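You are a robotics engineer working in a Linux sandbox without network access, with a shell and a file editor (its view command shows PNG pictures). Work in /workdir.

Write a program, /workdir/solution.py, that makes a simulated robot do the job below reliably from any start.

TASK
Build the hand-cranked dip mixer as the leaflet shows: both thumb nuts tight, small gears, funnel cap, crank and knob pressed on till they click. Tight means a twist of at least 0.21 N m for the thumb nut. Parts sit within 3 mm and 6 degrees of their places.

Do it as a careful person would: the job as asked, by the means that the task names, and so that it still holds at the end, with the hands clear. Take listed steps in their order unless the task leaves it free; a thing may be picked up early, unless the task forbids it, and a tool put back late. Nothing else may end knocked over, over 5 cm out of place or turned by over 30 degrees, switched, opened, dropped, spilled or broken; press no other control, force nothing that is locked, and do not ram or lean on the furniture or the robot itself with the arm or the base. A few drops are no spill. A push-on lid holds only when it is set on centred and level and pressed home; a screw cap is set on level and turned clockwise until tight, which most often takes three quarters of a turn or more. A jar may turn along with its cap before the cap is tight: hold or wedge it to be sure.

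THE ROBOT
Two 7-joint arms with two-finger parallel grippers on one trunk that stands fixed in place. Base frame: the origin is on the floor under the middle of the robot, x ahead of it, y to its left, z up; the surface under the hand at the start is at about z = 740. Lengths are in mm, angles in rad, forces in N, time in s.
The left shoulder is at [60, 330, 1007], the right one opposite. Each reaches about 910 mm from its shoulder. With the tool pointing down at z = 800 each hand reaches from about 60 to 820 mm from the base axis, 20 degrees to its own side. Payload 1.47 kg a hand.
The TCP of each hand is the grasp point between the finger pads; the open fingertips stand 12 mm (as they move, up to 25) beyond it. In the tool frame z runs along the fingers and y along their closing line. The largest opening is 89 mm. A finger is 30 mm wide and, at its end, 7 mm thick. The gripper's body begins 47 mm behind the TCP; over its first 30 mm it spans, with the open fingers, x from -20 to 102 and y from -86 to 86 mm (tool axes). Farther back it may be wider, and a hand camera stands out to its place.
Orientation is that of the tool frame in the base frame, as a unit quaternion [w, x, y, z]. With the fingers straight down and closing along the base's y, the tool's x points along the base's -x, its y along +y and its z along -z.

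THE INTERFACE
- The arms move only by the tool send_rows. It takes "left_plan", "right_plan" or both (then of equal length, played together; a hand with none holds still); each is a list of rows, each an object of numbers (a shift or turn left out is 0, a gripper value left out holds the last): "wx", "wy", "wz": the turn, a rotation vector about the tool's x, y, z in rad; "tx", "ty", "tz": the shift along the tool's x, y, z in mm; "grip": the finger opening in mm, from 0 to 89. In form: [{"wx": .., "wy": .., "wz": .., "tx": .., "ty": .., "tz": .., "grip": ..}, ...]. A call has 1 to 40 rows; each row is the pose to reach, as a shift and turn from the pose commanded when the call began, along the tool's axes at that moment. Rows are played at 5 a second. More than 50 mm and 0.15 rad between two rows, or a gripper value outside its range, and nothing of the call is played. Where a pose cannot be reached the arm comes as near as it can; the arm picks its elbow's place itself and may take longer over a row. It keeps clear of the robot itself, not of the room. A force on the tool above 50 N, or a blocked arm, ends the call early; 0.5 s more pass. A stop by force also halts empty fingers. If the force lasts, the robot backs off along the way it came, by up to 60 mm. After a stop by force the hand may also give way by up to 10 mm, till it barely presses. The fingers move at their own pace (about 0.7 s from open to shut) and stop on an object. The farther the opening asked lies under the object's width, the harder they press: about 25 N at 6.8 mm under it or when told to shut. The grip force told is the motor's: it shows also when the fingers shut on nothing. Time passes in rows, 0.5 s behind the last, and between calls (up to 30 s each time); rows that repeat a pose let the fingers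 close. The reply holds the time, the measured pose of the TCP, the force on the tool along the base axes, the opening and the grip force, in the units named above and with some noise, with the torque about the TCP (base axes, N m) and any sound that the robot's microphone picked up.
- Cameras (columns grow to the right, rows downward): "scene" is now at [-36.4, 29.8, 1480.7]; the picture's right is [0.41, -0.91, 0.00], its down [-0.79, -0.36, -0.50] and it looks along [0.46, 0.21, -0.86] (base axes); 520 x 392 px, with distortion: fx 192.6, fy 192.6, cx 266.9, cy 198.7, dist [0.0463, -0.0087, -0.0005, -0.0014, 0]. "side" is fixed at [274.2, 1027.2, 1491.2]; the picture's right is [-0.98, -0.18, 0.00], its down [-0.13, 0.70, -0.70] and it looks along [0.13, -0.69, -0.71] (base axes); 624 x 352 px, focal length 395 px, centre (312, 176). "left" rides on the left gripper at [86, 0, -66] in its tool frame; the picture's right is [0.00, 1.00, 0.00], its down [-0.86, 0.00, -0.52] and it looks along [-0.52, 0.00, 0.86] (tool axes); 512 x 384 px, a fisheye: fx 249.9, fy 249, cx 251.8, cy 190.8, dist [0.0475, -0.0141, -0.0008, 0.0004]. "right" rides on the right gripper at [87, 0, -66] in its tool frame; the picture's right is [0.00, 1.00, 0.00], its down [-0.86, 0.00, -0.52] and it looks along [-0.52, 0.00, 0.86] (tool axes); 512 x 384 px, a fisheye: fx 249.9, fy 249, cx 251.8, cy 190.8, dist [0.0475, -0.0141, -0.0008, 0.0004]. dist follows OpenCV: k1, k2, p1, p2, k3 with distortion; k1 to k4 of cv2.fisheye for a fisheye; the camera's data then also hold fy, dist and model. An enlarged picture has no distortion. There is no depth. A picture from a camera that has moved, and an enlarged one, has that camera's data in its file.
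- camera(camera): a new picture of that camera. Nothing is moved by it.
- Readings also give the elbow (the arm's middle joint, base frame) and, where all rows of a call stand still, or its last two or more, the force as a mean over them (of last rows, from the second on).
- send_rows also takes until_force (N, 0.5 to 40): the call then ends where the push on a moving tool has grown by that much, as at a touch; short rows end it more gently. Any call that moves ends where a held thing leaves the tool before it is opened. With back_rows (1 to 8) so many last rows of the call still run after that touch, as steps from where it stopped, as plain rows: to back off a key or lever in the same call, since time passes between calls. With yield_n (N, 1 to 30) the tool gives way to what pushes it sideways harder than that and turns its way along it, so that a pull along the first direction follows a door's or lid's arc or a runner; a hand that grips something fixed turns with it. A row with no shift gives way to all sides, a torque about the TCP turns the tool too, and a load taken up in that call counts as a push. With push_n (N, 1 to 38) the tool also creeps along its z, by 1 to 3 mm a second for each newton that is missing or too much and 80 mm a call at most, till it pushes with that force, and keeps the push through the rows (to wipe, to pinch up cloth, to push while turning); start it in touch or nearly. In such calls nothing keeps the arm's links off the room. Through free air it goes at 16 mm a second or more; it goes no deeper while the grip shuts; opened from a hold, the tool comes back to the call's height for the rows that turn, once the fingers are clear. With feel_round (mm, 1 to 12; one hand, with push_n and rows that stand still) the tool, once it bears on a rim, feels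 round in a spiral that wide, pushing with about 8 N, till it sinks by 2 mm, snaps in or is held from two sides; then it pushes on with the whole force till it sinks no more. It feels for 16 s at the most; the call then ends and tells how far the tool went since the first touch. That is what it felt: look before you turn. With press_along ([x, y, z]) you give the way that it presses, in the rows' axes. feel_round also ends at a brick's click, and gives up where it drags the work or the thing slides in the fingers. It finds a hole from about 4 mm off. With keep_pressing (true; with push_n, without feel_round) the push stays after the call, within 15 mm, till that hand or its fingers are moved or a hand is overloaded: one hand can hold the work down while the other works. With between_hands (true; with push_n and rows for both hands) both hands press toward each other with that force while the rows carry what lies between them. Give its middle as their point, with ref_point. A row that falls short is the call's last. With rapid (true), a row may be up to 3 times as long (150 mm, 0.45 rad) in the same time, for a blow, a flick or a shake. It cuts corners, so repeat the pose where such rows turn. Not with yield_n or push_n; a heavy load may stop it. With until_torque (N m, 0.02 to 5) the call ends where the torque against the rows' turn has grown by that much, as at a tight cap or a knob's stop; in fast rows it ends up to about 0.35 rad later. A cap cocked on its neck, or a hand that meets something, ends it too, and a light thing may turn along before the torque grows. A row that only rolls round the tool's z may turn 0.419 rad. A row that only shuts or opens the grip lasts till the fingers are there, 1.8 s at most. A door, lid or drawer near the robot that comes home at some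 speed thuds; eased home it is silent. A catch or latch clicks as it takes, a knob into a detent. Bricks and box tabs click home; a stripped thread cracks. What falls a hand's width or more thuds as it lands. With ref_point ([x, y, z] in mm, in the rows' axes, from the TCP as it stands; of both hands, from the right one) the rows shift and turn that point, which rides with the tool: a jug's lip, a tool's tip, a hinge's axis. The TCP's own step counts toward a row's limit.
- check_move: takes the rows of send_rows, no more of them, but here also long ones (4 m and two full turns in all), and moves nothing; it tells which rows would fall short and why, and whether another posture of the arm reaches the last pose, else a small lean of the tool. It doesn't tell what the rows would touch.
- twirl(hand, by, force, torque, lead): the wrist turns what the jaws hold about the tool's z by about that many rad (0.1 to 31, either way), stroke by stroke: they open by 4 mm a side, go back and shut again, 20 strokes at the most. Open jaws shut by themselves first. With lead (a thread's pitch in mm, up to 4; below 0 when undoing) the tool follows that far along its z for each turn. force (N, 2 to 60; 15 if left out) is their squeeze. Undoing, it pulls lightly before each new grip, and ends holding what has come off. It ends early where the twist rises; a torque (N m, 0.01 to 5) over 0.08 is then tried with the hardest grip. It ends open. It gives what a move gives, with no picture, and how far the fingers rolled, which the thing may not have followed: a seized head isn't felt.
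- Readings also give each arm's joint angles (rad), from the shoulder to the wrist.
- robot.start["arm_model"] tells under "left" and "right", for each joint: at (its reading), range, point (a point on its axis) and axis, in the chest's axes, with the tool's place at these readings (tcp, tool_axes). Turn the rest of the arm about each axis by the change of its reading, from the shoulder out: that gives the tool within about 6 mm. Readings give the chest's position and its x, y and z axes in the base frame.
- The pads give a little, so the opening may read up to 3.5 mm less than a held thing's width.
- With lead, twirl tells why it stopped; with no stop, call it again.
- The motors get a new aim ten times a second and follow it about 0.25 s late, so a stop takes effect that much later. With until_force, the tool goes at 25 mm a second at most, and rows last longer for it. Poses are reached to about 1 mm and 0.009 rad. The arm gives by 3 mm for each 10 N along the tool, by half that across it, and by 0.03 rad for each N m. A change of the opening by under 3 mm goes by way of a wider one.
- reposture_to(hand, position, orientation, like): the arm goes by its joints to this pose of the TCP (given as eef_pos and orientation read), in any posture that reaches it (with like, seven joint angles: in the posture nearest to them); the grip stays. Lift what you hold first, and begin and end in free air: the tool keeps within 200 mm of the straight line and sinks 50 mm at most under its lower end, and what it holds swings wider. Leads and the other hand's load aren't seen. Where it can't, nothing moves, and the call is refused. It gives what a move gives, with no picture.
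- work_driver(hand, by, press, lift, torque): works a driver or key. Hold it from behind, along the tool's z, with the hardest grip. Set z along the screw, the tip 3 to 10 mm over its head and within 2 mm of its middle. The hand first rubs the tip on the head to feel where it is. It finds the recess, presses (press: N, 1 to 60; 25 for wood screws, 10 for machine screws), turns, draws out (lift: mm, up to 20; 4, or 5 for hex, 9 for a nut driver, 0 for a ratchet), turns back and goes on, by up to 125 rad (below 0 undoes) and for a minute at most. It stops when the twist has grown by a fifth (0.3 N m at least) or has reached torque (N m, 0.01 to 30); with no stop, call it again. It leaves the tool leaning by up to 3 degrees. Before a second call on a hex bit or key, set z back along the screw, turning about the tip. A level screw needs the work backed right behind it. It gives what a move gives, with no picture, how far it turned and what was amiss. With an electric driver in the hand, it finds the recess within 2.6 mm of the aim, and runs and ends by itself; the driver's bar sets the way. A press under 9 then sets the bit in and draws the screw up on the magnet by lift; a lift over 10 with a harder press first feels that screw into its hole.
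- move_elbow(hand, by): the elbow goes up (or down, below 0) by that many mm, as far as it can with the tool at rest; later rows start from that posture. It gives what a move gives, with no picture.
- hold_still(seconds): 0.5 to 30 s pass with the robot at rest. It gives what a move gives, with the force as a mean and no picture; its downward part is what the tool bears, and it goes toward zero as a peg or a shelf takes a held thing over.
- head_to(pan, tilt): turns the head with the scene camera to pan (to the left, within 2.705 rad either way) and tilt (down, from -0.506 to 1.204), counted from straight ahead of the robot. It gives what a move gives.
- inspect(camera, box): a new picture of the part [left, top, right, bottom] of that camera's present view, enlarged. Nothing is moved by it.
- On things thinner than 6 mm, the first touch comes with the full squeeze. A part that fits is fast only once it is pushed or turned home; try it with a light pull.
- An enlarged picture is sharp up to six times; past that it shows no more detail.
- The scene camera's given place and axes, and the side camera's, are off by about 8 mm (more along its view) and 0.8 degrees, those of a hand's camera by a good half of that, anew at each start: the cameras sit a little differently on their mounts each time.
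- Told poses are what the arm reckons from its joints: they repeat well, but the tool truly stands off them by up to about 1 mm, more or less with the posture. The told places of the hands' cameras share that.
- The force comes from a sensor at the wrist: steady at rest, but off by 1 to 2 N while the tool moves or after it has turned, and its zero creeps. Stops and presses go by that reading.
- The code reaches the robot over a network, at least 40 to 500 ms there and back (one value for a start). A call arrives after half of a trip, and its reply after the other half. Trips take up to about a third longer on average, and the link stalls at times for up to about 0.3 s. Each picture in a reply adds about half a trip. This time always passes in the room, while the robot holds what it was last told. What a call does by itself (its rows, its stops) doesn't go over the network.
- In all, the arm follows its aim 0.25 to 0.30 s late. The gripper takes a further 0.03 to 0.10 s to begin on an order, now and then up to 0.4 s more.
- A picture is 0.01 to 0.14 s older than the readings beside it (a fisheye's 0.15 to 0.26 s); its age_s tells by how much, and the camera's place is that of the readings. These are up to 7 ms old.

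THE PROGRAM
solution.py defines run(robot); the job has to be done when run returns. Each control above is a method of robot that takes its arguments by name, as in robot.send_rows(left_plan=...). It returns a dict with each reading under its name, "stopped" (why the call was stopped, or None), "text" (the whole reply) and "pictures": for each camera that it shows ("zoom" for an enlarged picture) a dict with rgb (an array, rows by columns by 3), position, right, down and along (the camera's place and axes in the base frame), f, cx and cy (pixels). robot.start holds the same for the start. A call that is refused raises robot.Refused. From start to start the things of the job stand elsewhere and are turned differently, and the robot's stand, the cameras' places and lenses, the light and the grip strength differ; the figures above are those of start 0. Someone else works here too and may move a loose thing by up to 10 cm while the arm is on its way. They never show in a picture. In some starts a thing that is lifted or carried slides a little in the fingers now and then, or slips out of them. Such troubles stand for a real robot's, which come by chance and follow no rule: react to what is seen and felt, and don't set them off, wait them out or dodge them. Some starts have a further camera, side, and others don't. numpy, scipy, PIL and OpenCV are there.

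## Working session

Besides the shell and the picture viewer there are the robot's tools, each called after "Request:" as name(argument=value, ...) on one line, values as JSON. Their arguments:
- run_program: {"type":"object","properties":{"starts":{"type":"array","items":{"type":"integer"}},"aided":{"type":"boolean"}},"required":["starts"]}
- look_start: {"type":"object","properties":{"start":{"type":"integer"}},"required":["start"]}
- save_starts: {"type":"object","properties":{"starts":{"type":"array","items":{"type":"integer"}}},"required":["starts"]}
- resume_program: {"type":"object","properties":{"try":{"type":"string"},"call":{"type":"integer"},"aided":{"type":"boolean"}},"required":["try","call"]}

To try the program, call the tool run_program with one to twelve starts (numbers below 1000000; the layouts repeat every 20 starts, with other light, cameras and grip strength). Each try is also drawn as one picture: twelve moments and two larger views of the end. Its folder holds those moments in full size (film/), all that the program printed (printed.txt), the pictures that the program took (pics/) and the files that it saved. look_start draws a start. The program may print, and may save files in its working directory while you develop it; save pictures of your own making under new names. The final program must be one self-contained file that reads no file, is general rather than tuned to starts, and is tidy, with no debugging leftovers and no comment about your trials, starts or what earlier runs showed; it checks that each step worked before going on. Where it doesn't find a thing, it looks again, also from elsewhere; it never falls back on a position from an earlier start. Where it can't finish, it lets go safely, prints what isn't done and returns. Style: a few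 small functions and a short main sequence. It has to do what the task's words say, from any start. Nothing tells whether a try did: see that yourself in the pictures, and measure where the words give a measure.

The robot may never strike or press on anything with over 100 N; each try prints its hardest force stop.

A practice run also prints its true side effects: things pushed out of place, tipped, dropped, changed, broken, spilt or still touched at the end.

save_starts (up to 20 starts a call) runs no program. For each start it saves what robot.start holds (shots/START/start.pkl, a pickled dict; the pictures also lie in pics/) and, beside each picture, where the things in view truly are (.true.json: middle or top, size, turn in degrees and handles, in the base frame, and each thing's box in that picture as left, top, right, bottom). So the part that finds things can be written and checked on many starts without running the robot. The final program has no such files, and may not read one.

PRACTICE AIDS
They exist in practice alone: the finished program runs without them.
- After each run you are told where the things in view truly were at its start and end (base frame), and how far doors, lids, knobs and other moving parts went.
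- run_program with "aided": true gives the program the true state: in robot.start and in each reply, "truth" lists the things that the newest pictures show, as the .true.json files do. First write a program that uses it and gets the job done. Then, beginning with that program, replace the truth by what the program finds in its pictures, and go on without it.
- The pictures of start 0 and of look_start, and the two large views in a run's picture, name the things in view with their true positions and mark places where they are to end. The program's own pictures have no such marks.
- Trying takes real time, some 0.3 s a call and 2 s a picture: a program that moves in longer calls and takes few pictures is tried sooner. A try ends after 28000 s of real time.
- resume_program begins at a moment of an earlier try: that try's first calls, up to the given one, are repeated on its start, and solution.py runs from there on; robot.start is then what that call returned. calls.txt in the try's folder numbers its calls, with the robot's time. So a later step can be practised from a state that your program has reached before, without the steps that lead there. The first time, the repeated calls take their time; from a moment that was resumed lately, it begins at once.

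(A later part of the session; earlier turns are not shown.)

```bash
cd /workdir; cat src/d_view.py src/e_map.py src/f_arm.py
```

```text
# ---------------------------------------------------------------- pictures, and fitting shapes to them

EDGE_ERROR = 0.06


def unhidden(points, eye, blockers):
    seen = np.ones(len(points), bool)
    for shape, T in blockers:
        seen[seen] = ~shape.hides(apply(inv(T), points[seen]), apply(inv(T), eye))
    return seen


class View:
    """An enlarged picture of a hand's camera; riders on the hand and other blockers are (shape, pose) pairs."""

    def __init__(self, picture, eye, mount, riders):
        axes = np.transpose([picture[name] for name in ('right', 'down', 'along')])
        self.told = pose(eye, Rotation.from_matrix(axes).as_rotvec())
        self.f, self.middle = picture['f'], np.array([picture['cx'], picture['cy']])
        self.rgb, self.mount, self.riders, self.blockers, self.gradients = picture['rgb'], mount, riders, [], {}

    @property
    def T(self):
        return self.told @ self.mount

    def pixels(self, points):
        local = apply(inv(self.T), points)
        return (self.f * local[..., :2] / np.maximum(local[..., 2:], 1) + self.middle).astype(np.float32)

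    def shows(self, points):
        pixels = self.pixels(points)
        seen = ((pixels > 4) & (pixels < np.array(self.rgb.shape[1::-1]) - 4)).all(-1)
        seen[seen] = unhidden(points[seen], self.T[:3, 3], self.riders + self.blockers)
        return seen

    def slopes(self, pixels, across, blur):
        """How steeply the colour changes across the given directions, more than along them."""
        level = max(0, round(2 * np.log2(blur / 0.8)))
        if level not in self.gradients:
            smooth = cv2.GaussianBlur(self.rgb.astype(np.float32), None, 0.8 * 2 ** (level / 2))
            pair = [cv2.Sobel(smooth, -1, 1 - k, k, scale=2 ** (level / 2) / 8) for k in (0, 1)]
            self.gradients = {level: (pair, 0.7 + 2 * np.median(np.linalg.norm(pair[0][::7, ::7], axis=2)))}
        pair, noise = self.gradients[level]
        gx, gy = (cv2.remap(g, pixels, None, cv2.INTER_LINEAR) for g in pair)
        u, v = across.T[:, :, None, None]
        return np.maximum(np.linalg.norm(gx * u + gy * v, axis=2) - np.linalg.norm(gx * v - gy * u, axis=2), 0) / noise


def edge_profiles(view, shape, T, reach):
    """The visible edge points, their normals, and how edge-like the picture is along these (0 to 1)."""
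    eye = view.T[:3, 3]
    lines = shape.outline(apply(inv(T), eye))
    lines = lines[view.shows(apply(T, lines[:, :3]))]
    if len(lines) < 10:
        return None
    points = apply(T, lines[:, :3])
    normals = unit(np.cross(lines[:, 3:] @ T[:3, :3].T, points - eye))
    pixel = np.mean(np.linalg.norm(points - eye, axis=1)) / view.f
    step = max(reach / 16, 0.7 * pixel)
    pixels = view.pixels(points[:, None] + normals[:, None] * np.arange(-20, 21)[:, None] * step)
    slopes = ndimage.white_tophat(view.slopes(pixels, unit(pixels[:, -1] - pixels[:, 0]), step / pixel), (1, 11))
    profiles = slopes / np.hypot(ndimage.maximum_filter1d(slopes, 7), 1.5)
    profiles[:, [0, -1]] = 0
    return points, normals / step, profiles


def sampled(profiles, steps):
    """Each profile's values at its row of steps from the middle."""
    whole, part = np.divmod(np.clip(steps + 20, 0, 39.99).astype(np.float32), 1)
    whole = np.arange(len(profiles))[:, None] * 41 + whole.astype(int)
    return profiles.take(whole) * (1 - part) + profiles.take(whole + 1) * part


def best_change(profiles, effects, spread, so_far):
    """The change that puts most edge points on edges: a random search that narrows down, then least squares.

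    effects tells how many profile steps each point moves for each number of the change."""
    some = CHANCE.permutation(len(profiles))[:30 * len(spread) + 150]
    changes, prior = np.zeros((len(spread), 1)), np.diag(spread ** -2.0)
    for size in 6 * 0.68 ** np.arange(8):
        root = np.linalg.cholesky(inv(effects[some].T @ effects[some] / len(some) / size ** 2 + prior))
        parents = changes[:, CHANCE.integers(changes.shape[1], size=160)]
        changes = np.c_[changes, parents + root @ CHANCE.normal(size=parents.shape) * CHANCE.uniform(0.1, 0.8, 160)]
        match = sampled(profiles[some], effects[some] @ changes).mean(0)
        changes = changes[:, np.argsort(0.015 * np.log1p(((so_far + changes.T) / spread) ** 2).sum(1) - match)[:12]]
    change, near = changes[:, 0], np.arange(-3, 3.1, 0.5)
    for _ in range(6):
        weights = sampled(profiles, (effects @ change)[:, None] + near) ** 4 * np.exp(-near ** 2 / 4) + 1e-9
        weights /= weights.sum() * np.mean(np.sum(effects[:, :3] ** 2, axis=1)) * EDGE_ERROR ** 2
        change = change + np.linalg.solve(effects.T * weights.sum(1) @ effects + prior,
                                          1.5 * effects.T @ (weights @ near) - prior @ (so_far + change))
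    return change, sampled(profiles, (effects @ change)[:, None]).mean()


def fit(shape, T, views, spread, reaches, frame=None):
    """The pose near T that suits the views best, and the share of the shape's edges found there.

    spread: how far it may shift along and turn about the axes of frame (six numbers). With six more
    for the camera's mount, the mount that the views share is corrected in place."""
    frame = pose(apply(T, shape.centre)) if frame is None else frame
    spread, total, match, start = np.array(spread, float), np.zeros(len(spread)), 0.0, T
    for reach in reaches:
        profiles, effects = [], []
        for view in views:
            if found := edge_profiles(view, shape, T, reach):
                points, normals, profile = found
                effect = [sign * np.c_[normals @ F[:3, :3], np.cross(points - F[:3, 3], normals) @ F[:3, :3]]
                          for sign, F in ((1, pose(frame[:3, :3] @ total[:3]) @ frame), (-1, view.T))]
                profiles.append(profile)
                effects.append(np.hstack(effect)[:, :len(spread)])
        if not profiles:
            return T, 0.0
        change, match = best_change(np.vstack(profiles), np.vstack(effects), spread, total)
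        total += change
        T = frame @ pose(total[:3], total[3:6]) @ inv(frame) @ start
        if len(spread) > 6:
            views[0].mount[:] = views[0].mount @ pose(change[6:9], change[9:])
    return T, match


# ---------------------------------------------------------------- the table seen from above

# Brightness, red less green and green less blue, relative to the table: middle and tolerance of each.
COLOURS = dict(red=((0.8, 1.05, 0.05), (0.5, 0.3, 0.15)), orange=((1.0, 0.6, 0.37), (0.5, 0.13, 0.2)),
               green=((1.05, -0.27, 0.07), (0.45, 0.11, 0.12)), black=((0.4, 0.0, -0.1), (0.25, 0.12, 0.2)),
               pale=((1.8, 0.0, -0.05), (0.5, 0.08, 0.1)), metal=((1.5, 0.0, -0.08), (0.7, 0.08, 0.1)),
               wood=((1.15, 0.3, 0.2), (0.5, 0.12, 0.12)), glass=((0.85, -0.05, -0.08), (0.2, 0.05, 0.05)))


def table_colour(views):
    pixels = np.vstack([view.rgb[::8, ::8].reshape(-1, 3) for view in views]).astype(float)
    return np.median(pixels[(np.ptp(pixels, axis=1) < 0.33 * pixels.max(1)) & (pixels.max(1) > 60)], axis=0)


class Map:
    """Edges and colours on which several views agree, in level layers of a grid over the table."""
    CELL, RISE = 2.0, 2.5

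    def __init__(self, views, low, high):
        self.views, self.low, self.layers = views, np.array(low, float), {}
        self.size = (np.subtract(high, low) / self.CELL).astype(int)
        self.flat = [self.flatten(view, table_colour([v for v in views if v.mount is view.mount])) for view in views]

    def flatten(self, view, grey):
        """The view as if taken straight down, a pixel to the millimetre on the table: edges and colours."""
        T = view.T
        corner = np.array([[u, v, 1] for u in (0, 512) for v in (0, 512)]) - [*view.middle, 0]
        rays = (corner / [view.f, view.f, 1]) @ T[:3, :3].T
        height = T[2, 3] - TABLE
        spots = np.clip(rays[:, :2] / np.maximum(-rays[:, 2:], 0.1), -1.2, 1.2) * height
        start, size = spots.min(0), np.ptp(spots, axis=0).astype(int)
        x, y = np.meshgrid(*map(np.arange, size), indexing='ij')
        pixels = view.pixels(np.dstack([x, y, 0 * x]) + [*(start + T[:2, 3]), TABLE])
        rgb = cv2.remap(view.rgb / grey, pixels, None, cv2.INTER_LINEAR, borderMode=cv2.BORDER_REPLICATE).astype(np.float32)
        valid = ((pixels > 2) & (pixels < 509)).all(2)
        smooth = cv2.GaussianBlur(np.sqrt(rgb + 0.1), None, 0.9)
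        slope = cv2.Sobel(smooth, -1, 0, 1) + 1j * cv2.Sobel(smooth, -1, 1, 0)
        power = np.sum(np.abs(slope) ** 2, axis=2)
        sharp = cv2.morphologyEx(np.sqrt(power), cv2.MORPH_TOPHAT, np.ones((5, 5))) ** 2
        edges = np.sum(slope ** 2, axis=2) / (power + 1e-9) * 3 * sharp / (sharp + cv2.dilate(sharp, np.ones((3, 3))) + 0.016)
        bright = rgb.mean(2) + 1e-3
        colour = np.dstack([bright, -np.diff(rgb, axis=2) / bright[..., None]])
        shrink = lambda image: cv2.blur((image * valid[..., None]).astype(np.float32), (2, 2))
        return T[:3, 3], start - 0.5, shrink(np.dstack([edges.real, edges.imag, valid])), shrink(np.dstack([colour, valid]))

    def ignore(self, shape, T):
        """Rubs out the edges of a thing that is known, or all of it if it bears a print."""
        for eye, start, edges, _ in self.flat:
            if np.linalg.norm(apply(T, shape.centre)[:2] - eye[:2]) < 330 + shape.radius:
                points = apply(T, shape.skin if shape is SHAPES['leaflet'] else shape.outline(apply(inv(T), eye))[:, :3]) - eye
                for row, column in (points[:, :2] * (TABLE - eye[2]) / points[:, 2:] - start).astype(int).tolist():
                    edges[max(row - 2, 0):max(row + 4, 0), max(column - 2, 0):max(column + 4, 0), :2] = 0
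        self.layers = {key: layer for key, layer in self.layers.items() if key[1] in COLOURS}

    def blend(self, level, which):
        """The mean of the views' edges (which = 0) or colours (1) in one layer, and the number of views."""
        total = np.zeros((*self.size, 3 + which), np.float32)
        for eye, start, *images in self.flat:
            scale = (eye[2] - TABLE) / (eye[2] - TABLE - level * self.RISE)
            first = (self.low - eye[:2]) * scale - start
            warp = np.array([[self.CELL * scale, 0, first[1]], [0, self.CELL * scale, first[0]]])
            total += cv2.warpAffine(images[which], warp, self.size[::-1], flags=cv2.INTER_LINEAR | cv2.WARP_INVERSE_MAP)
        return total[..., :-1] / np.maximum(total[..., -1:], 1.5 - which), total[..., -1]

    def layer(self, level, channel):
        """One layer, flattened and padded: an edge direction (0 to 7) or the likeness to a named colour."""
        if (level, channel) not in self.layers:
            values = self.blend(level, channel in COLOURS)[0]
            if channel in COLOURS:
                new = {name: np.clip(2 - np.abs((values - middle) / width).astype(np.float32).max(2), 0, 1)
                       for name, (middle, width) in COLOURS.items()}
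            else:
                new = {k: values @ np.float32([np.cos(k * np.pi / 4), np.sin(k * np.pi / 4)]) for k in range(8)}
            for key, image in new.items():
                self.layers[level, key] = np.pad((60 * image).astype(np.int8).ravel(), 130 * self.size[1])
        return self.layers[level, channel]

    def mean_of(self, points, channels):
        """For every cell: the mean of the layers' values at these points, were the cell their origin."""
        total = np.zeros(self.size.prod(), np.int16)
        cells = np.rint((points - TABLE * Z) / [self.CELL, self.CELL, self.RISE]).astype(int)
        for (i, j, level), channel in zip(cells.tolist(), channels):
            first = (130 + i) * self.size[1] + j
            total += self.layer(level, channel)[first:first + len(total)]
        return total.reshape(self.size) / np.float32(60 * len(points))

    def candidates(self, shape, colour, tilts, yaws, heights):
        """The poses in which the shape, resting at one of the heights, suits the map best, and their scores."""
        best, poses = np.zeros(self.size, np.float32), []
        which = np.zeros(self.size, int)
        lit = ndimage.uniform_filter(np.float32(self.blend(0, 1)[0][..., 0] > 0.6), 40) > 0.35
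        for tilt in tilts:
            R = pose(turn=tilt) @ pose(-shape.centre)
            lines, faces = top_view(shape, R)
            lift = TABLE - apply(R, shape.skin)[:, 2].min()
            for yaw, height in itertools.product(yaws if np.any(tilt) or not shape.round else [0], heights):
                T = pose((lift + height) * Z, yaw * Z) @ R
                tangents = lines[:, 3:] @ T[:3, :3].T
                directions = np.rint(np.arctan2(tangents[:, 1], tangents[:, 0]) * 8 / np.pi + 4).astype(int) % 8
                edges = [np.maximum(self.mean_of(apply(T, lines[half, :3]), directions[half].tolist()), 0)
                         for half in np.split(np.arange(len(lines)), 2)]
                score = np.sqrt(edges[0] * edges[1]) * (0.05 + self.mean_of(apply(T, faces), [colour] * len(faces))) * lit
                which[score > best] = len(poses)
                best = np.maximum(best, score)
                poses.append(T)
        peaks = np.argwhere((best == ndimage.maximum_filter(best, 7)) & (best > 0.04))
        peaks = sorted(map(tuple, peaks), key=lambda cell: -best[cell])[:80]
        return [(pose([*(self.low + self.CELL * np.array(cell)), 0]) @ poses[which[cell]], best[cell]) for cell in peaks]


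def top_view(shape, R):
    """Edge points, lengthwise ones first, and face points of a shape, turned by R, that show from all round above."""
    eyes = apply(inv(R), np.array([[0, 0, 900], [300, 0, 900], [-300, 0, 900], [0, 300, 900], [0, -300, 900]]))
    lines = shape.outline(eyes[0])
    lines = lines[np.abs(lines[:, 3:] @ R[2, :3]) < 0.9]
    lines = lines[sum(shape.hides(lines[:, :3] + 3 * R[2, :3], eye) for eye in eyes) < 1]
    heights = shape.skin @ R[2, :3]
    faces = shape.skin[heights < heights.min() + 110]
    faces = faces[sum(shape.hides(faces, eye) for eye in eyes) < 1]
    pick = lambda rows, count: rows[np.linspace(0, len(rows) - 1, count).astype(int)]
    lengthwise = np.abs(lines[:, 3:] @ R[0, :3]) - np.abs(lines[:, 3:] @ R[1, :3])
    middle = np.clip(0, *np.percentile(lengthwise, [10, 90]))
    return np.vstack([pick(lines[lengthwise >= middle], 28), pick(lines[lengthwise <= middle], 28)]), pick(faces, 18)


# ---------------------------------------------------------------- the arms

CAMERA, SIGHT = np.array([86.4, 0, -66.9]), np.array([-0.518, 0, 0.856])


class Trouble(Exception):
    """A step did not go as planned, and has to be begun again."""


class Lost(Trouble):
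    """A part is not where it was thought to be."""


def tip_of(width):
    """How far the fingertips stand beyond the TCP."""
    return np.sqrt(55 ** 2 - (width / 2 - 9) ** 2) - 30


def hand_boxes(width, spare=0):
    """Boxes round one half of the hand as its finger opens by spare: finger, backing, knuckles, body, camera, plug, wrist."""
    inner, outer, tip = width / 2, width / 2 + spare, tip_of(width)
    return np.array([[(-15, inner, tip - 42), (15, outer + 7, tip)], [(-8, inner, tip - 62), (8, outer + 14, tip - 10)],
                     [(-13, inner + 3, tip - 75), (13, outer + 27, tip - 42)], [(-13, 0, -110), (13, outer + 48, tip - 62)],
                     [(-30, 0, -160), (38, 54, -47)], [(0, 0, -125), (110, 16, -62)], [(-57, 0, -160), (0, 30, -80)],
                     [(-52, 0, -300), (52, 52, -160)]])


def hand_distance(T, boxes, points):
    """How far the hand at T keeps from the points, up to 30 mm."""
    local = (points - T[:3, 3]) @ T[:3, :3]
    local[:, 1] = np.abs(local[:, 1])
    local = local[(local[:, 2] < 55) & (local[:, 1] < boxes[3, 1, 1] + 30) & (np.abs(local[:, 0] - 26) < 114)]
    outside = np.maximum(boxes[:, None, 0] - local, local - boxes[:, None, 1])
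    return np.sqrt(np.min(np.sum(np.maximum(outside, 0) ** 2, axis=2), initial=900))


FINGER = Shape([prism(oblong(17, 4.5, at=(0, 3.5)), -45, 1.2), prism(oblong(9, 7, at=(0, 8)), -45, -8.5),
                prism(oblong(15, 14, at=(0, 14)), -80, -40)])


class Arm:
    """mount corrects the camera's pose; load is the thing in the hand, held its pose there, gripped its width."""

    def __init__(self, robot, side):
        self.robot, self.side, self.mount = robot, side, np.eye(4)
        self.load, self.held, self.gripped, self.heard = None, None, 0, ''
        model, chest = robot.start['arm_model'][side], np.transpose(robot.start['chest axes'])
        self.points = np.array(model['point']) @ chest.T + robot.start['chest position']
        self.axes = unit(np.array(model['axis']) @ chest.T)
        self.rest, self.limits = np.array(model['at']), np.array(model['range'])
        self.read(robot.start)
        self.rest_tool = self.tool

    def read(self, reply):
        value = lambda name: np.array(reply[f'{self.side}_{name}'], float)
        self.tool = pose(value('eef_pos'), Rotation.from_quat(np.roll(value('orientation'), -1)).as_rotvec())
        self.joints, self.width, self.force = value('joint angles'), float(value('width')), value('contact_force')
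        self.heard += str(reply.get('heard', ''))
        if self.load:
            self.load.T = self.tool @ self.held
        return reply

    def do(self, control, **arguments):
        try:
            reply = self.read(getattr(self.robot, control)(**arguments))
        except self.robot.Refused as refusal:
            raise Trouble(f'refused: {refusal}') from None
        if self.load and self.width < 0.5 * self.gripped:
            raise Lost(f'the {self.load.kind} has slipped out of the fingers')
        return reply

    def chain(self, joints):
        """The tool's pose at these joint angles, and a point on each joint's axis with that axis."""
        T, points, axes = np.eye(4), [], []
        for point, axis, by in zip(self.points, self.axes, joints - self.rest):
            points.append(apply(T, point))
            axes.append(T[:3, :3] @ axis)
            step = pose(turn=axis * by)
            step[:3, 3] = point - step[:3, :3] @ point
            T = T @ step
        return T @ self.rest_tool, np.array(points), np.array(axes)

    def solve(self, goal):
        """Joint angles for the goal with the elbow up and room to move on, or None."""
        wrist = goal[:3, 3] - 247 * goal[:3, 2] - self.points[0]
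        if np.linalg.norm(wrist) > 760:
            return None
        joints = np.array([np.arctan2(wrist[1], wrist[0]) * self.axes[0][2], 0, 0, 1.9, 0, 1.3, 0])
        T, _, axes = self.chain(joints)
        joints[6] = turn_of(goal @ inv(T)) @ axes[6]
        for _ in range(20):
            T, points, axes = self.chain(joints)
            error = np.r_[(goal[:3, 3] - T[:3, 3]) / 300, turn_of(goal @ inv(T))]
            if np.abs(error).max() < 2e-3:
                joints[6] = (joints[6] + np.pi) % (2 * np.pi) - np.pi
                room = np.minimum(joints - self.limits[:, 0], self.limits[:, 1] - joints)
                roomy = (room > [0.2, 0.1, 0, 0.08, 0.2, 0.15, 0.25]).all() and joints[3] > 0.7 and joints[5] > 0.3
                return joints if roomy else None
            J = np.hstack([np.cross(axes, T[:3, 3] - points) / 300, axes]).T * [1, 1, 0, 1, 1, 1, 1]
            step = J.T @ np.linalg.solve(J @ J.T + 1e-3 * np.eye(6), error)
            joints += step * min(1, 0.5 / np.abs(step).max())
        return None

    def nearest(self, goals):
        """Of the goals that can be reached, the one that takes the least joint motion."""
        options = [(np.linalg.norm(joints - self.joints), goal) for goal in goals if (joints := self.solve(goal)) is not None]
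        return min(options, key=lambda option: option[0], default=(0, None))[1]

    def jump(self, goal, joints):
        """Goes to the goal by the joints."""
        orientation = np.roll(Rotation.from_matrix(goal[:3, :3]).as_quat(), 1)
        return self.do('reposture_to', hand=self.side, position=goal[:3, 3].tolist(),
                       orientation=orientation.tolist(), like=joints.tolist())

    def move(self, goal, step=30, wait=0, **options):
        """Goes straight to the goal, by step mm a row, and stays there for wait more rows."""
        change = inv(self.tool) @ goal
        change = np.r_[change[:3, 3], turn_of(change)]
        count = min(40 - wait, 1 + int(max(np.linalg.norm(change[:3]) / step, np.linalg.norm(change[3:]) / 0.12)))
        rows = [dict(zip(('tx', 'ty', 'tz', 'wx', 'wy', 'wz'), (change * min(1, (k + 1) / count)).tolist()))
                for k in range(count + wait)]
        return self.do('send_rows', **{self.side + '_plan': rows}, **options)

    def grip(self, width):
        return self.do('send_rows', **{self.side + '_plan': [{'grip': float(np.clip(width, 0, 89))}] * 2})

    def riders(self, tool, loaded=True):
        """The fingers and the opaque load as (shape, pose) pairs, were the hand at this pose."""
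        finger = pose([0, self.width / 2, tip_of(self.width)])
        load = [(self.load.shape, tool @ self.held)] if loaded and self.load and self.load.kind != 'cover' else []
        return [(FINGER, tool @ pose(turn=turn * Z) @ finger) for turn in (0, np.pi)] + load

    def look(self, point, radius, loaded=True):
        """An enlarged picture of what lies within radius of the point."""
        self.do('hold_still', seconds=0.5)
        ray = apply(inv(self.tool), point) - CAMERA
        aside, ahead = np.array([Y, np.cross(SIGHT, Y)]) @ ray, SIGHT @ ray
        half = np.clip(270 * np.arctan2(radius, np.linalg.norm(ray)), 40, 165)
        middle = np.array([252, 191]) + unit(aside) * 252 * np.arctan2(np.linalg.norm(aside), ahead)
        middle = np.clip(middle, half, np.array([512, 384]) - half)
        box = np.r_[middle - half, middle + half].astype(int).tolist()
        picture = self.robot.inspect(camera=self.side, box=box)['pictures']['zoom']
        return View(picture, apply(self.tool, CAMERA), self.mount, self.riders(self.tool, loaded))
```

```bash
cd /workdir; cat src/g_scene.py src/h_plan.py
```

```text
# ---------------------------------------------------------------- what stands where

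# The things to look for, large ones first: their colour, and the heights above the table at which they may rest.
LEVELS = (0, 10, 14)
FIXTURES = dict(base=('green', [0]), leaflet=('pale', [4]), rack=('wood', [0]), board=('wood', [0]), rails=('wood', [0]))
PARTS = dict(deck=('green', LEVELS), cover=('glass', LEVELS), bowl=('pale', LEVELS), ring=('red', LEVELS),
             drive_gear=('orange', LEVELS), funnel=('pale', (0, 10, 40)), whisk=('metal', (0, 6.5, 10)),
             knob=('red', LEVELS), cap=('red', LEVELS), washer=('black', (0, 10, 19)), sleeve=('black', LEVELS),
             nut=('black', LEVELS), crank=('metal', LEVELS), small_gear=('pale', LEVELS))
AREA = np.array([(140, -450), (830, 720)])


def attitudes(kind, fallen):
    """Tilts and yaws to try for a thing as it usually stands, or also as it may have fallen."""
    if kind == 'leaflet':
        return [(1.047, 0, 0)], np.arange(-0.6, 0.6, 0.03) - np.pi / 2
    if kind in FIXTURES:
        return [(0, 0, 0)], circle(120)
    if SHAPES[kind].round:
        tilts = [(0, y, 0) for y in (0, 0.25, 0.5, 0.75, 1.05, 1.35, 1.48, 1.6, 1.9, np.pi)]
        return tilts[:1 if not fallen else 8 if kind in ('whisk', *REVERSIBLE) else 10], circle(60 if kind == 'whisk' else 30)
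    tilts = [(0, 0, 0), (0, 0.22, 0), (0, -0.2, 0), (0.2, 0, 0), (-0.2, 0, 0), (0, 0.45, 0), (1.57, 0, 0), (-1.57, 0, 0),
             (np.pi, 0, 0), (3.1, 0, -0.45)]
    return tilts[:(10 if fallen else 2) if kind == 'crank' else (5 if fallen else 1)], circle(60)


def rivals(kind, T):
    """The poses that look like T from afar."""
    turns = dict(cover=(0, np.pi), deck=(0, np.pi), nut=(0, 0.175, -0.175)).get(kind, [0])
    return [T @ turned(np.eye(4), turn * Z, SHAPES[kind].centre) for turn in turns]


class Thing:
    """step is the leaflet's step that has built it in."""

    def __init__(self, kind, T):
        self.kind, self.shape, self.T, self.step = kind, SHAPES[kind], T, None

    @property
    def centre(self):
        return apply(self.T, self.shape.centre)

    @property
    def points(self):
        return apply(self.T, self.shape.skin)

    @property
    def loose(self):
        return self.step is None and self.kind not in FIXTURES

    def overlaps(self, other):
        """Whether a good part of this thing would be inside the other, or behind the leaflet."""
        if np.linalg.norm(self.centre - other.centre) > self.shape.radius + other.shape.radius:
            return False
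        local, up = apply(inv(other.T), self.points[::3]), 3 * other.T[2, :3]
        if other.kind == 'leaflet':
            return np.mean((np.abs(local[:, 0]) < 200) & (local[:, 1] > 0) & (local[:, 2] < 6)) > 0.2
        near = other.shape.tree.query(local, distance_upper_bound=3)[0] < 3
        return near.mean() > 0.65 or min(other.shape.contains(local + shift).mean() for shift in (up, -up)) > 0.1

    def lies_on(self, other):
        mine, theirs = self.points, other.points
        distance, index = cKDTree(theirs[:, :2]).query(mine[:, :2], distance_upper_bound=3)
        over = distance < 3
        return over.sum() > 5 and np.mean(mine[over, 2] - theirs[index[over], 2]) > 2


class Group:
    """Things that move as one, as one shape whose frame is the robot's."""

    def __init__(self, things):
        self.things, self.centre = things, things[0].centre

    def outline(self, eye):
        lines = [(thing.shape.outline(apply(inv(thing.T), eye)), thing.T) for thing in self.things]
        lines = np.vstack([np.c_[apply(T, own[:, :3]), own[:, 3:] @ T[:3, :3].T] for own, T in lines])
        return lines[unhidden(lines[:, :3], eye, [(thing.shape, thing.T) for thing in self.things if thing.kind != 'cover'])]


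class Scene:
    def __init__(self):
        self.things, self.table = [], None

    def of(self, kind):
        return [thing for thing in self.things if thing.kind == kind]

    def missing(self, kind):
        return max(1, sum(step.kind == kind for step in STEPS)) - len(self.of(kind))

    @property
    def mixer(self):
        return self.of('base') + [thing for thing in self.things if thing.step]

    def seat(self, step):
        """Where the step's part belongs, going by the part that it is set onto."""
        frame = self.of('base')[0].T
        seat = frame @ pose(step.place)
        mates = [thing for thing in self.mixer if thing.kind == step.mate]
        mate = min(mates, key=lambda thing: gap(thing.T, seat)[0])
        seat[:3, 3] = apply(mate.T, np.subtract(step.place, mate.step.place if mate.step else 0))
        return seat, mate

    def blockers(self, point, radius, *but):
        """The opaque things that may hide something within radius of the point."""
        return [(thing.shape, thing.T) for thing in self.things if thing not in but and thing.kind != 'cover'
                and np.linalg.norm(thing.centre - point) < radius + thing.shape.radius + 60]

    def adjust(self, thing, views, tries, reaches, frame=None):
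        """Gives the thing the best of the fits (first pose, spread, bonus), and tells how well that suits the views."""
        for view in views:
            view.blockers = self.blockers(thing.centre, thing.shape.radius, thing)
        fits = [(*fit(thing.shape, T, views, spread, reaches, frame), bonus) for T, spread, bonus in tries]
        thing.T, match, _ = max(fits, key=lambda entry: entry[1] + entry[2])
        return match

    def measure(self, thing, views):
        """Fits a thing that rests somewhere to close views; if it seems about upright, it most likely is."""
        match = self.adjust(thing, views, [(T, [3, 3, 3, 0.12, 0.12, 0.08], 0) for T in rivals(thing.kind, thing.T)], [7, 3.5, 1.5])
        axis = thing.T[:3, 2]
        if abs(axis[2]) > 0.99:
            upright = turned(thing.T, np.cross(axis, Z * np.sign(axis[2])), thing.centre)
            match = self.adjust(thing, views, [(upright, [1, 1, 1, 0.001, 0.001, 0.03], 0.03), (thing.T, [0.3] * 3 + [0.01] * 3, 0)], [2.5, 1.5])
        return match

    def adjust_mixer(self, views, point):
        """Fits all that is built so far to the views as one, about the point."""
        for view in views:
            view.blockers = self.blockers(point, 100, *self.mixer)
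        shift, match = fit(Group(self.mixer), np.eye(4), views, [2, 2, 1, 0.002, 0.002, 0.01], [8, 4, 1.5], pose(point))
        for thing in self.mixer:
            thing.T = shift @ thing.T
        return match

    def refit(self, thing, views):
        """Fits the thing to those wide views that show it; tells how well it suits them, or None."""
        blockers, edges = self.blockers(thing.centre, thing.shape.radius, thing), apply(thing.T, thing.shape.edges[::9, :3])
        for view in views:
            view.blockers = blockers
        views = [view for view in views if view.shows(edges).mean() > 0.25]
        if len(views) < 2:
            return None
        spread = [3, 3, 0.1, 0.001, 0.001, 0.03] if thing.kind in FIXTURES else [3, 3, 4, 0.1, 0.1, 0.08]
        match = self.adjust(thing, views, [(thing.T, spread, 0)], [8, 4, 2])
        thing.T = raised(thing.T, max(0, TABLE - thing.points[:, 2].min()) * thing.loose)
        return match

    def search(self, kind, chart, thorough):
        """Adds missing things of this kind that the chart shows plainly or, if thorough, faintly or fallen."""
        (colour, heights), found = {**FIXTURES, **PARTS}[kind], []
        possible = lambda thing: kind in FIXTURES or not any(map(thing.overlaps, self.things))
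        guesses = chart.candidates(SHAPES[kind], colour, *attitudes(kind, thorough), heights)
        guesses = ((thing, score) for T, score in guesses if possible(thing := Thing(kind, T)))
        for thing, score in itertools.islice(guesses, 10 if thorough else 4):
            match = self.refit(thing, chart.views) or 0
            if match > (0.2 if kind in FIXTURES else 0.3) and score * match > (0.02 if thorough or kind in FIXTURES else 0.13):
                found.append((score * match, thing))
        for _, thing in sorted(found, key=lambda entry: -entry[0]):
            if self.missing(kind) and possible(thing):
                self.things.append(thing)

    def update(self, views, area):
        """Forgets the loose things that the views no longer show in their places, and looks for all that is missing."""
        for thing in [thing for thing in self.things if thing.loose]:
            match = self.refit(thing, views)
            if match is not None and match < 0.35:
                self.things.remove(thing)
        chart = Map(views, *area)
        for kind in filter(self.missing, (*FIXTURES, *PARTS)):
            self.search(kind, chart, False)
        for thing in self.things:
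            chart.ignore(thing.shape, thing.T)
        for kind in filter(self.missing, PARTS):
            self.search(kind, chart, True)
        if self.table is None:
            self.table = Delaunay(np.vstack([thing.points[::40, :2] for thing in self.things]))

    def free_places(self, thing):
        """Poses in which the thing can stand on the bare table within the left arm's easy reach, best first."""
        free = np.ones(np.ptp(AREA, axis=0) // 4 + 1, bool)
        cells = lambda xy: tuple(np.moveaxis(np.clip(np.rint((xy - AREA[0]) / 4).astype(int), 0, np.array(free.shape) - 1), -1, 0))
        free[cells(np.vstack([other.points[:, :2] for other in self.things]))] = False
        room = 4 * ndimage.distance_transform_edt(ndimage.binary_opening(free, iterations=2))
        spots = np.mgrid[220:680:10, -250:600:10].reshape(2, -1).T
        reach = np.linalg.norm(spots - [60, 330], axis=1)
        spots = spots[(self.table.find_simplex(spots[:, None] + oblong(30, 30)) >= 0).all(1) & (reach > 260) & (reach < 660)]
        places = []
        for yaw in [0] if thing.shape.round else circle(24):
            footprint = apply(pose(turn=yaw * Z), thing.shape.sparse)
            margin = room[cells(spots[:, None] + footprint[:, :2])].min(1)
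            worth = np.minimum(margin, 50) - 0.03 * np.linalg.norm(spots - thing.centre[:2], axis=1)
            places += [(worth[k], pose([*spots[k], TABLE], yaw * Z)) for k in np.argsort(-worth)[:40] if margin[k] > 6]
        chosen = []
        for _, T in sorted(places, key=lambda place: -place[0]):
            if all(gap(T, other)[0] > 60 for other in chosen):
                chosen.append(T)
        return chosen[:4]


# ---------------------------------------------------------------- grips and ways

SPARE = 6
Grip = collections.namedtuple('Grip', 'cost T width tilt')
Plan = collections.namedtuple('Plan', 'cost arm grip take give')


class Room:
    """The table and the things that a hand and its load have to keep clear of."""

    def __init__(self, things):
        points = np.vstack([np.zeros(3), *(thing.points for thing in things)])
        self.points, self.tree = points[np.argsort(points[:, 2])], cKDTree(points)

    def clearance(self, T, boxes, load=()):
        lowest = T[2, 3] + (boxes * [T[2, 0], -abs(T[2, 1]), T[2, 2]]).min(1).sum(1).min()
        free = min(lowest - TABLE + 2, hand_distance(T, boxes, self.points[self.points[:, 2].searchsorted(lowest - 30):]))
        if len(load):
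            load = apply(T, load)
            free = min(free, self.tree.query(load, distance_upper_bound=30)[0].min(), load[:, 2].min() - TABLE)
        return free

    def clearance_of(self, arm, T):
        """The clearance of the hand at T as it is now, with what it holds."""
        load = apply(arm.held, arm.load.shape.sparse) if arm.load else ()
        return self.clearance(T, hand_boxes(arm.width), load)

    def backed(self, arm, T, way):
        """T, shifted along the way until the hand and its load are well clear of everything."""
        poses = [pose(way * by) @ T for by in range(20, 140, 5)]
        return next((T for T in poses if self.clearance_of(arm, T) > 12), poses[-1])


@functools.cache
def grips(kind):
    """The poses of the tool in the part's frame in which the pads hold it well, best first."""
    found = []
    for hold, tilt, rise, inset in itertools.product(HOLDS[kind], np.radians([0, 20, -20, 35, -35, 50, -50, 65, -65]),
                                                     (0, 1, 3.5, 8, 14), (15, 6)):
        height = hold.low + rise + inset * abs(np.sin(tilt))
        anchor = np.array([np.sign(tilt) * (inset - 15), 0, tip_of(hold.width)])
        for spin in hold.spins if hold.high - height >= 5 and (tilt or inset == 15) else ():
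            T = pose((*hold.at, height), hold.lean * X) @ pose(turn=spin * Z) @ DOWN @ pose(turn=tilt * Y) @ pose(-anchor)
            cost = 3 * abs(tilt) + (tilt < 0) + (inset < 15) + 10 / (hold.high - height) + abs(np.sin(2 * spin))
            if all(hand_distance(T @ pose(-back * Z), hand_boxes(hold.width + 2, SPARE), SHAPES[kind].skin) > 0 for back in (0, 15)):
                found.append(Grip(cost, T, hold.width, tilt))
    return sorted(found, key=lambda grip: grip.cost)


def alike(kind, T):
    """The poses in which a part stands just as it does in T."""
    flips = [np.eye(4), pose(SHAPES[kind].high[2] * Z, np.pi * X)][:1 + (kind in REVERSIBLE)]
    return [T @ flip @ pose(turn=yaw * Z) for flip in flips for yaw in SHAPES[kind].turns]


def handiest(arms, grip, poses, room, limit, whim=0):
    """For each arm that can use the grip on a part in one of the poses: the least cost under limit, and that pose."""
    boxes, options, best = hand_boxes(grip.width, SPARE), [], {}
    for T in poses:
        tool = T @ grip.T
        lean = angle(tool[:3, 2], -Z)
        near = [arm for arm in arms if np.linalg.norm(tool[:3, 3] - 247 * tool[:3, 2] - arm.points[0]) < 740]
        cost = lean + 4 * abs(tool[2, 1]) + 3 * max(-tool[2, 0], 0) + whim * CHANCE.random()
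        if near and lean < 1.16 and cost < limit and (free := room.clearance(tool, boxes)) > 0.8:
            options.append((cost, free, T, tool, near))
    for cost, free, T, tool, near in sorted(options, key=lambda option: option[0] + 6 / option[1]):
        near = [arm for arm in near if cost + 6 / free < best.get(arm, [limit])[0]]
        for arm in near:
            postures = [arm.solve(tool), arm.solve(raised(tool, 80)), arm.solve(tool @ pose(-60 * Z))]
            if any(joints is None for joints in postures) or np.ptp(postures, axis=0).max() > 1:
                continue
            for way, by in itertools.product([Z, -tool[:3, 2]][:1 + (tool[2, 2] > -0.99)], (15, 35, 60)):
                free = min(free, room.clearance(pose(way * by) @ tool, boxes))
            total = cost + 6 / max(free, 0.01) + 0.15 * abs(postures[0][6]) + 2 * max(1.1 - postures[1][3], 0)
            if free > 0.8 and total < best.get(arm, [limit])[0]:
                best[arm] = total, T
    return best


def choose(arms, thing, seats, room, steepest=np.pi, whim=0):
    """The best arm and grip to take the thing with and give it one of the seats, or None."""
    best, limit, takes = None, 25, alike(thing.kind, thing.T)
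    gives = [T for seat in seats for T in alike(thing.kind, raised(seat, 2))]
    for grip in grips(thing.kind):
        cost = grip.cost + whim * CHANCE.random()
        if abs(grip.tilt) <= steepest and (take := handiest(arms, grip, takes, room, limit - cost - 0.3, whim)):
            cheapest = min(option[0] for option in take.values())
            for arm, (more, give) in handiest(take, grip, gives, room, limit - cost - cheapest, whim).items():
                if cost + take[arm][0] + more < limit:
                    limit = cost + take[arm][0] + more
                    best = Plan(limit, arm, grip, take[arm][1], give)
    return best


def route(arm, goal, room):
    """Postures that lead the hand to the goal by the joints, as low as is clear."""
    def lifted(T, level):
        inward = unit((arm.points[0] - T[:3, 3]) * [1, 1, 0])
        options = (arm.solve(pose(inward * pull + (level - T[2, 3]) * Z) @ T) for pull in (0, 30, -30, 60, 100, 150, 220))
        return list(itertools.islice((joints for joints in options if joints is not None), int(T[2, 3] < level - 15)))

    def margin(stops):
        poses = [arm.chain(joints)[0] for a, b in zip(stops, stops[1:])
                 for joints in np.linspace(a, b, 3 + int(np.abs((b - a) * [24, 24, 24, 24, 12, 12, 5]).max()))]
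        away = lambda T: min(np.dot(gap(T, end), [1, 100]) for end in (arm.tool, goal))
        return min(room.clearance_of(arm, T) - min(22, 6 + away(T) / 5) for T in poses[1:])

    end, routes = arm.solve(goal), []
    if end is None:
        raise Trouble('out of reach')
    for level in (0, 860, 900, 950, 1000, 1050, 1100, 1170)[2 * (gap(arm.tool, goal)[0] > 220):]:
        stops = [arm.joints, *lifted(arm.tool, level), *lifted(goal, level), end]
        routes.append((margin(stops), stops))
        if routes[-1][0] > 0:
            break
    best, stops = max(routes, key=lambda option: option[0])
    if best < -5.9:
        raise Trouble('no clear way')
    return [joints for a, b in zip(stops, stops[1:]) for joints in np.linspace(a, b, 2 + int(np.abs(b - a)[:6].max()))[1:]]


def viewpoints(arm, tool, points, blockers, room):
    """Two poses round the tool's from which the hand's camera sees the points well."""
    options, middle = [], points.mean(0)
    for back, side, away, rise in itertools.product((-50, 0, 50), (-130, -80, -40, 40, 80, 130), (50, 90), (0, 50, 100)):
        T = raised(tool @ pose((back, side, -away)), rise)
        eye = apply(T, CAMERA)
        seen = unit(points - eye) @ T[:3, :3] @ SIGHT > 0.72
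        seen[seen] = unhidden(points[seen], eye, arm.riders(T) + blockers)
        worth = (seen.mean() + 0.01) / np.linalg.norm(eye - middle) ** 0.7 / (1 + (angle(eye - middle, Z) - 0.6) ** 2)
        options.append((worth, T, eye - middle))
    chosen = []
    for _, T, ray in sorted(options, key=lambda option: -option[0]):
        if all(angle(ray, other) > 0.4 for _, other in chosen) and room.clearance_of(arm, T) > 15 and arm.solve(T) is not None:
            chosen.append((T, ray))
            if len(chosen) == 2:
                return sorted((T for T, _ in chosen), key=lambda T: gap(T, arm.tool)[0])
    raise Trouble('no place to look from')
```

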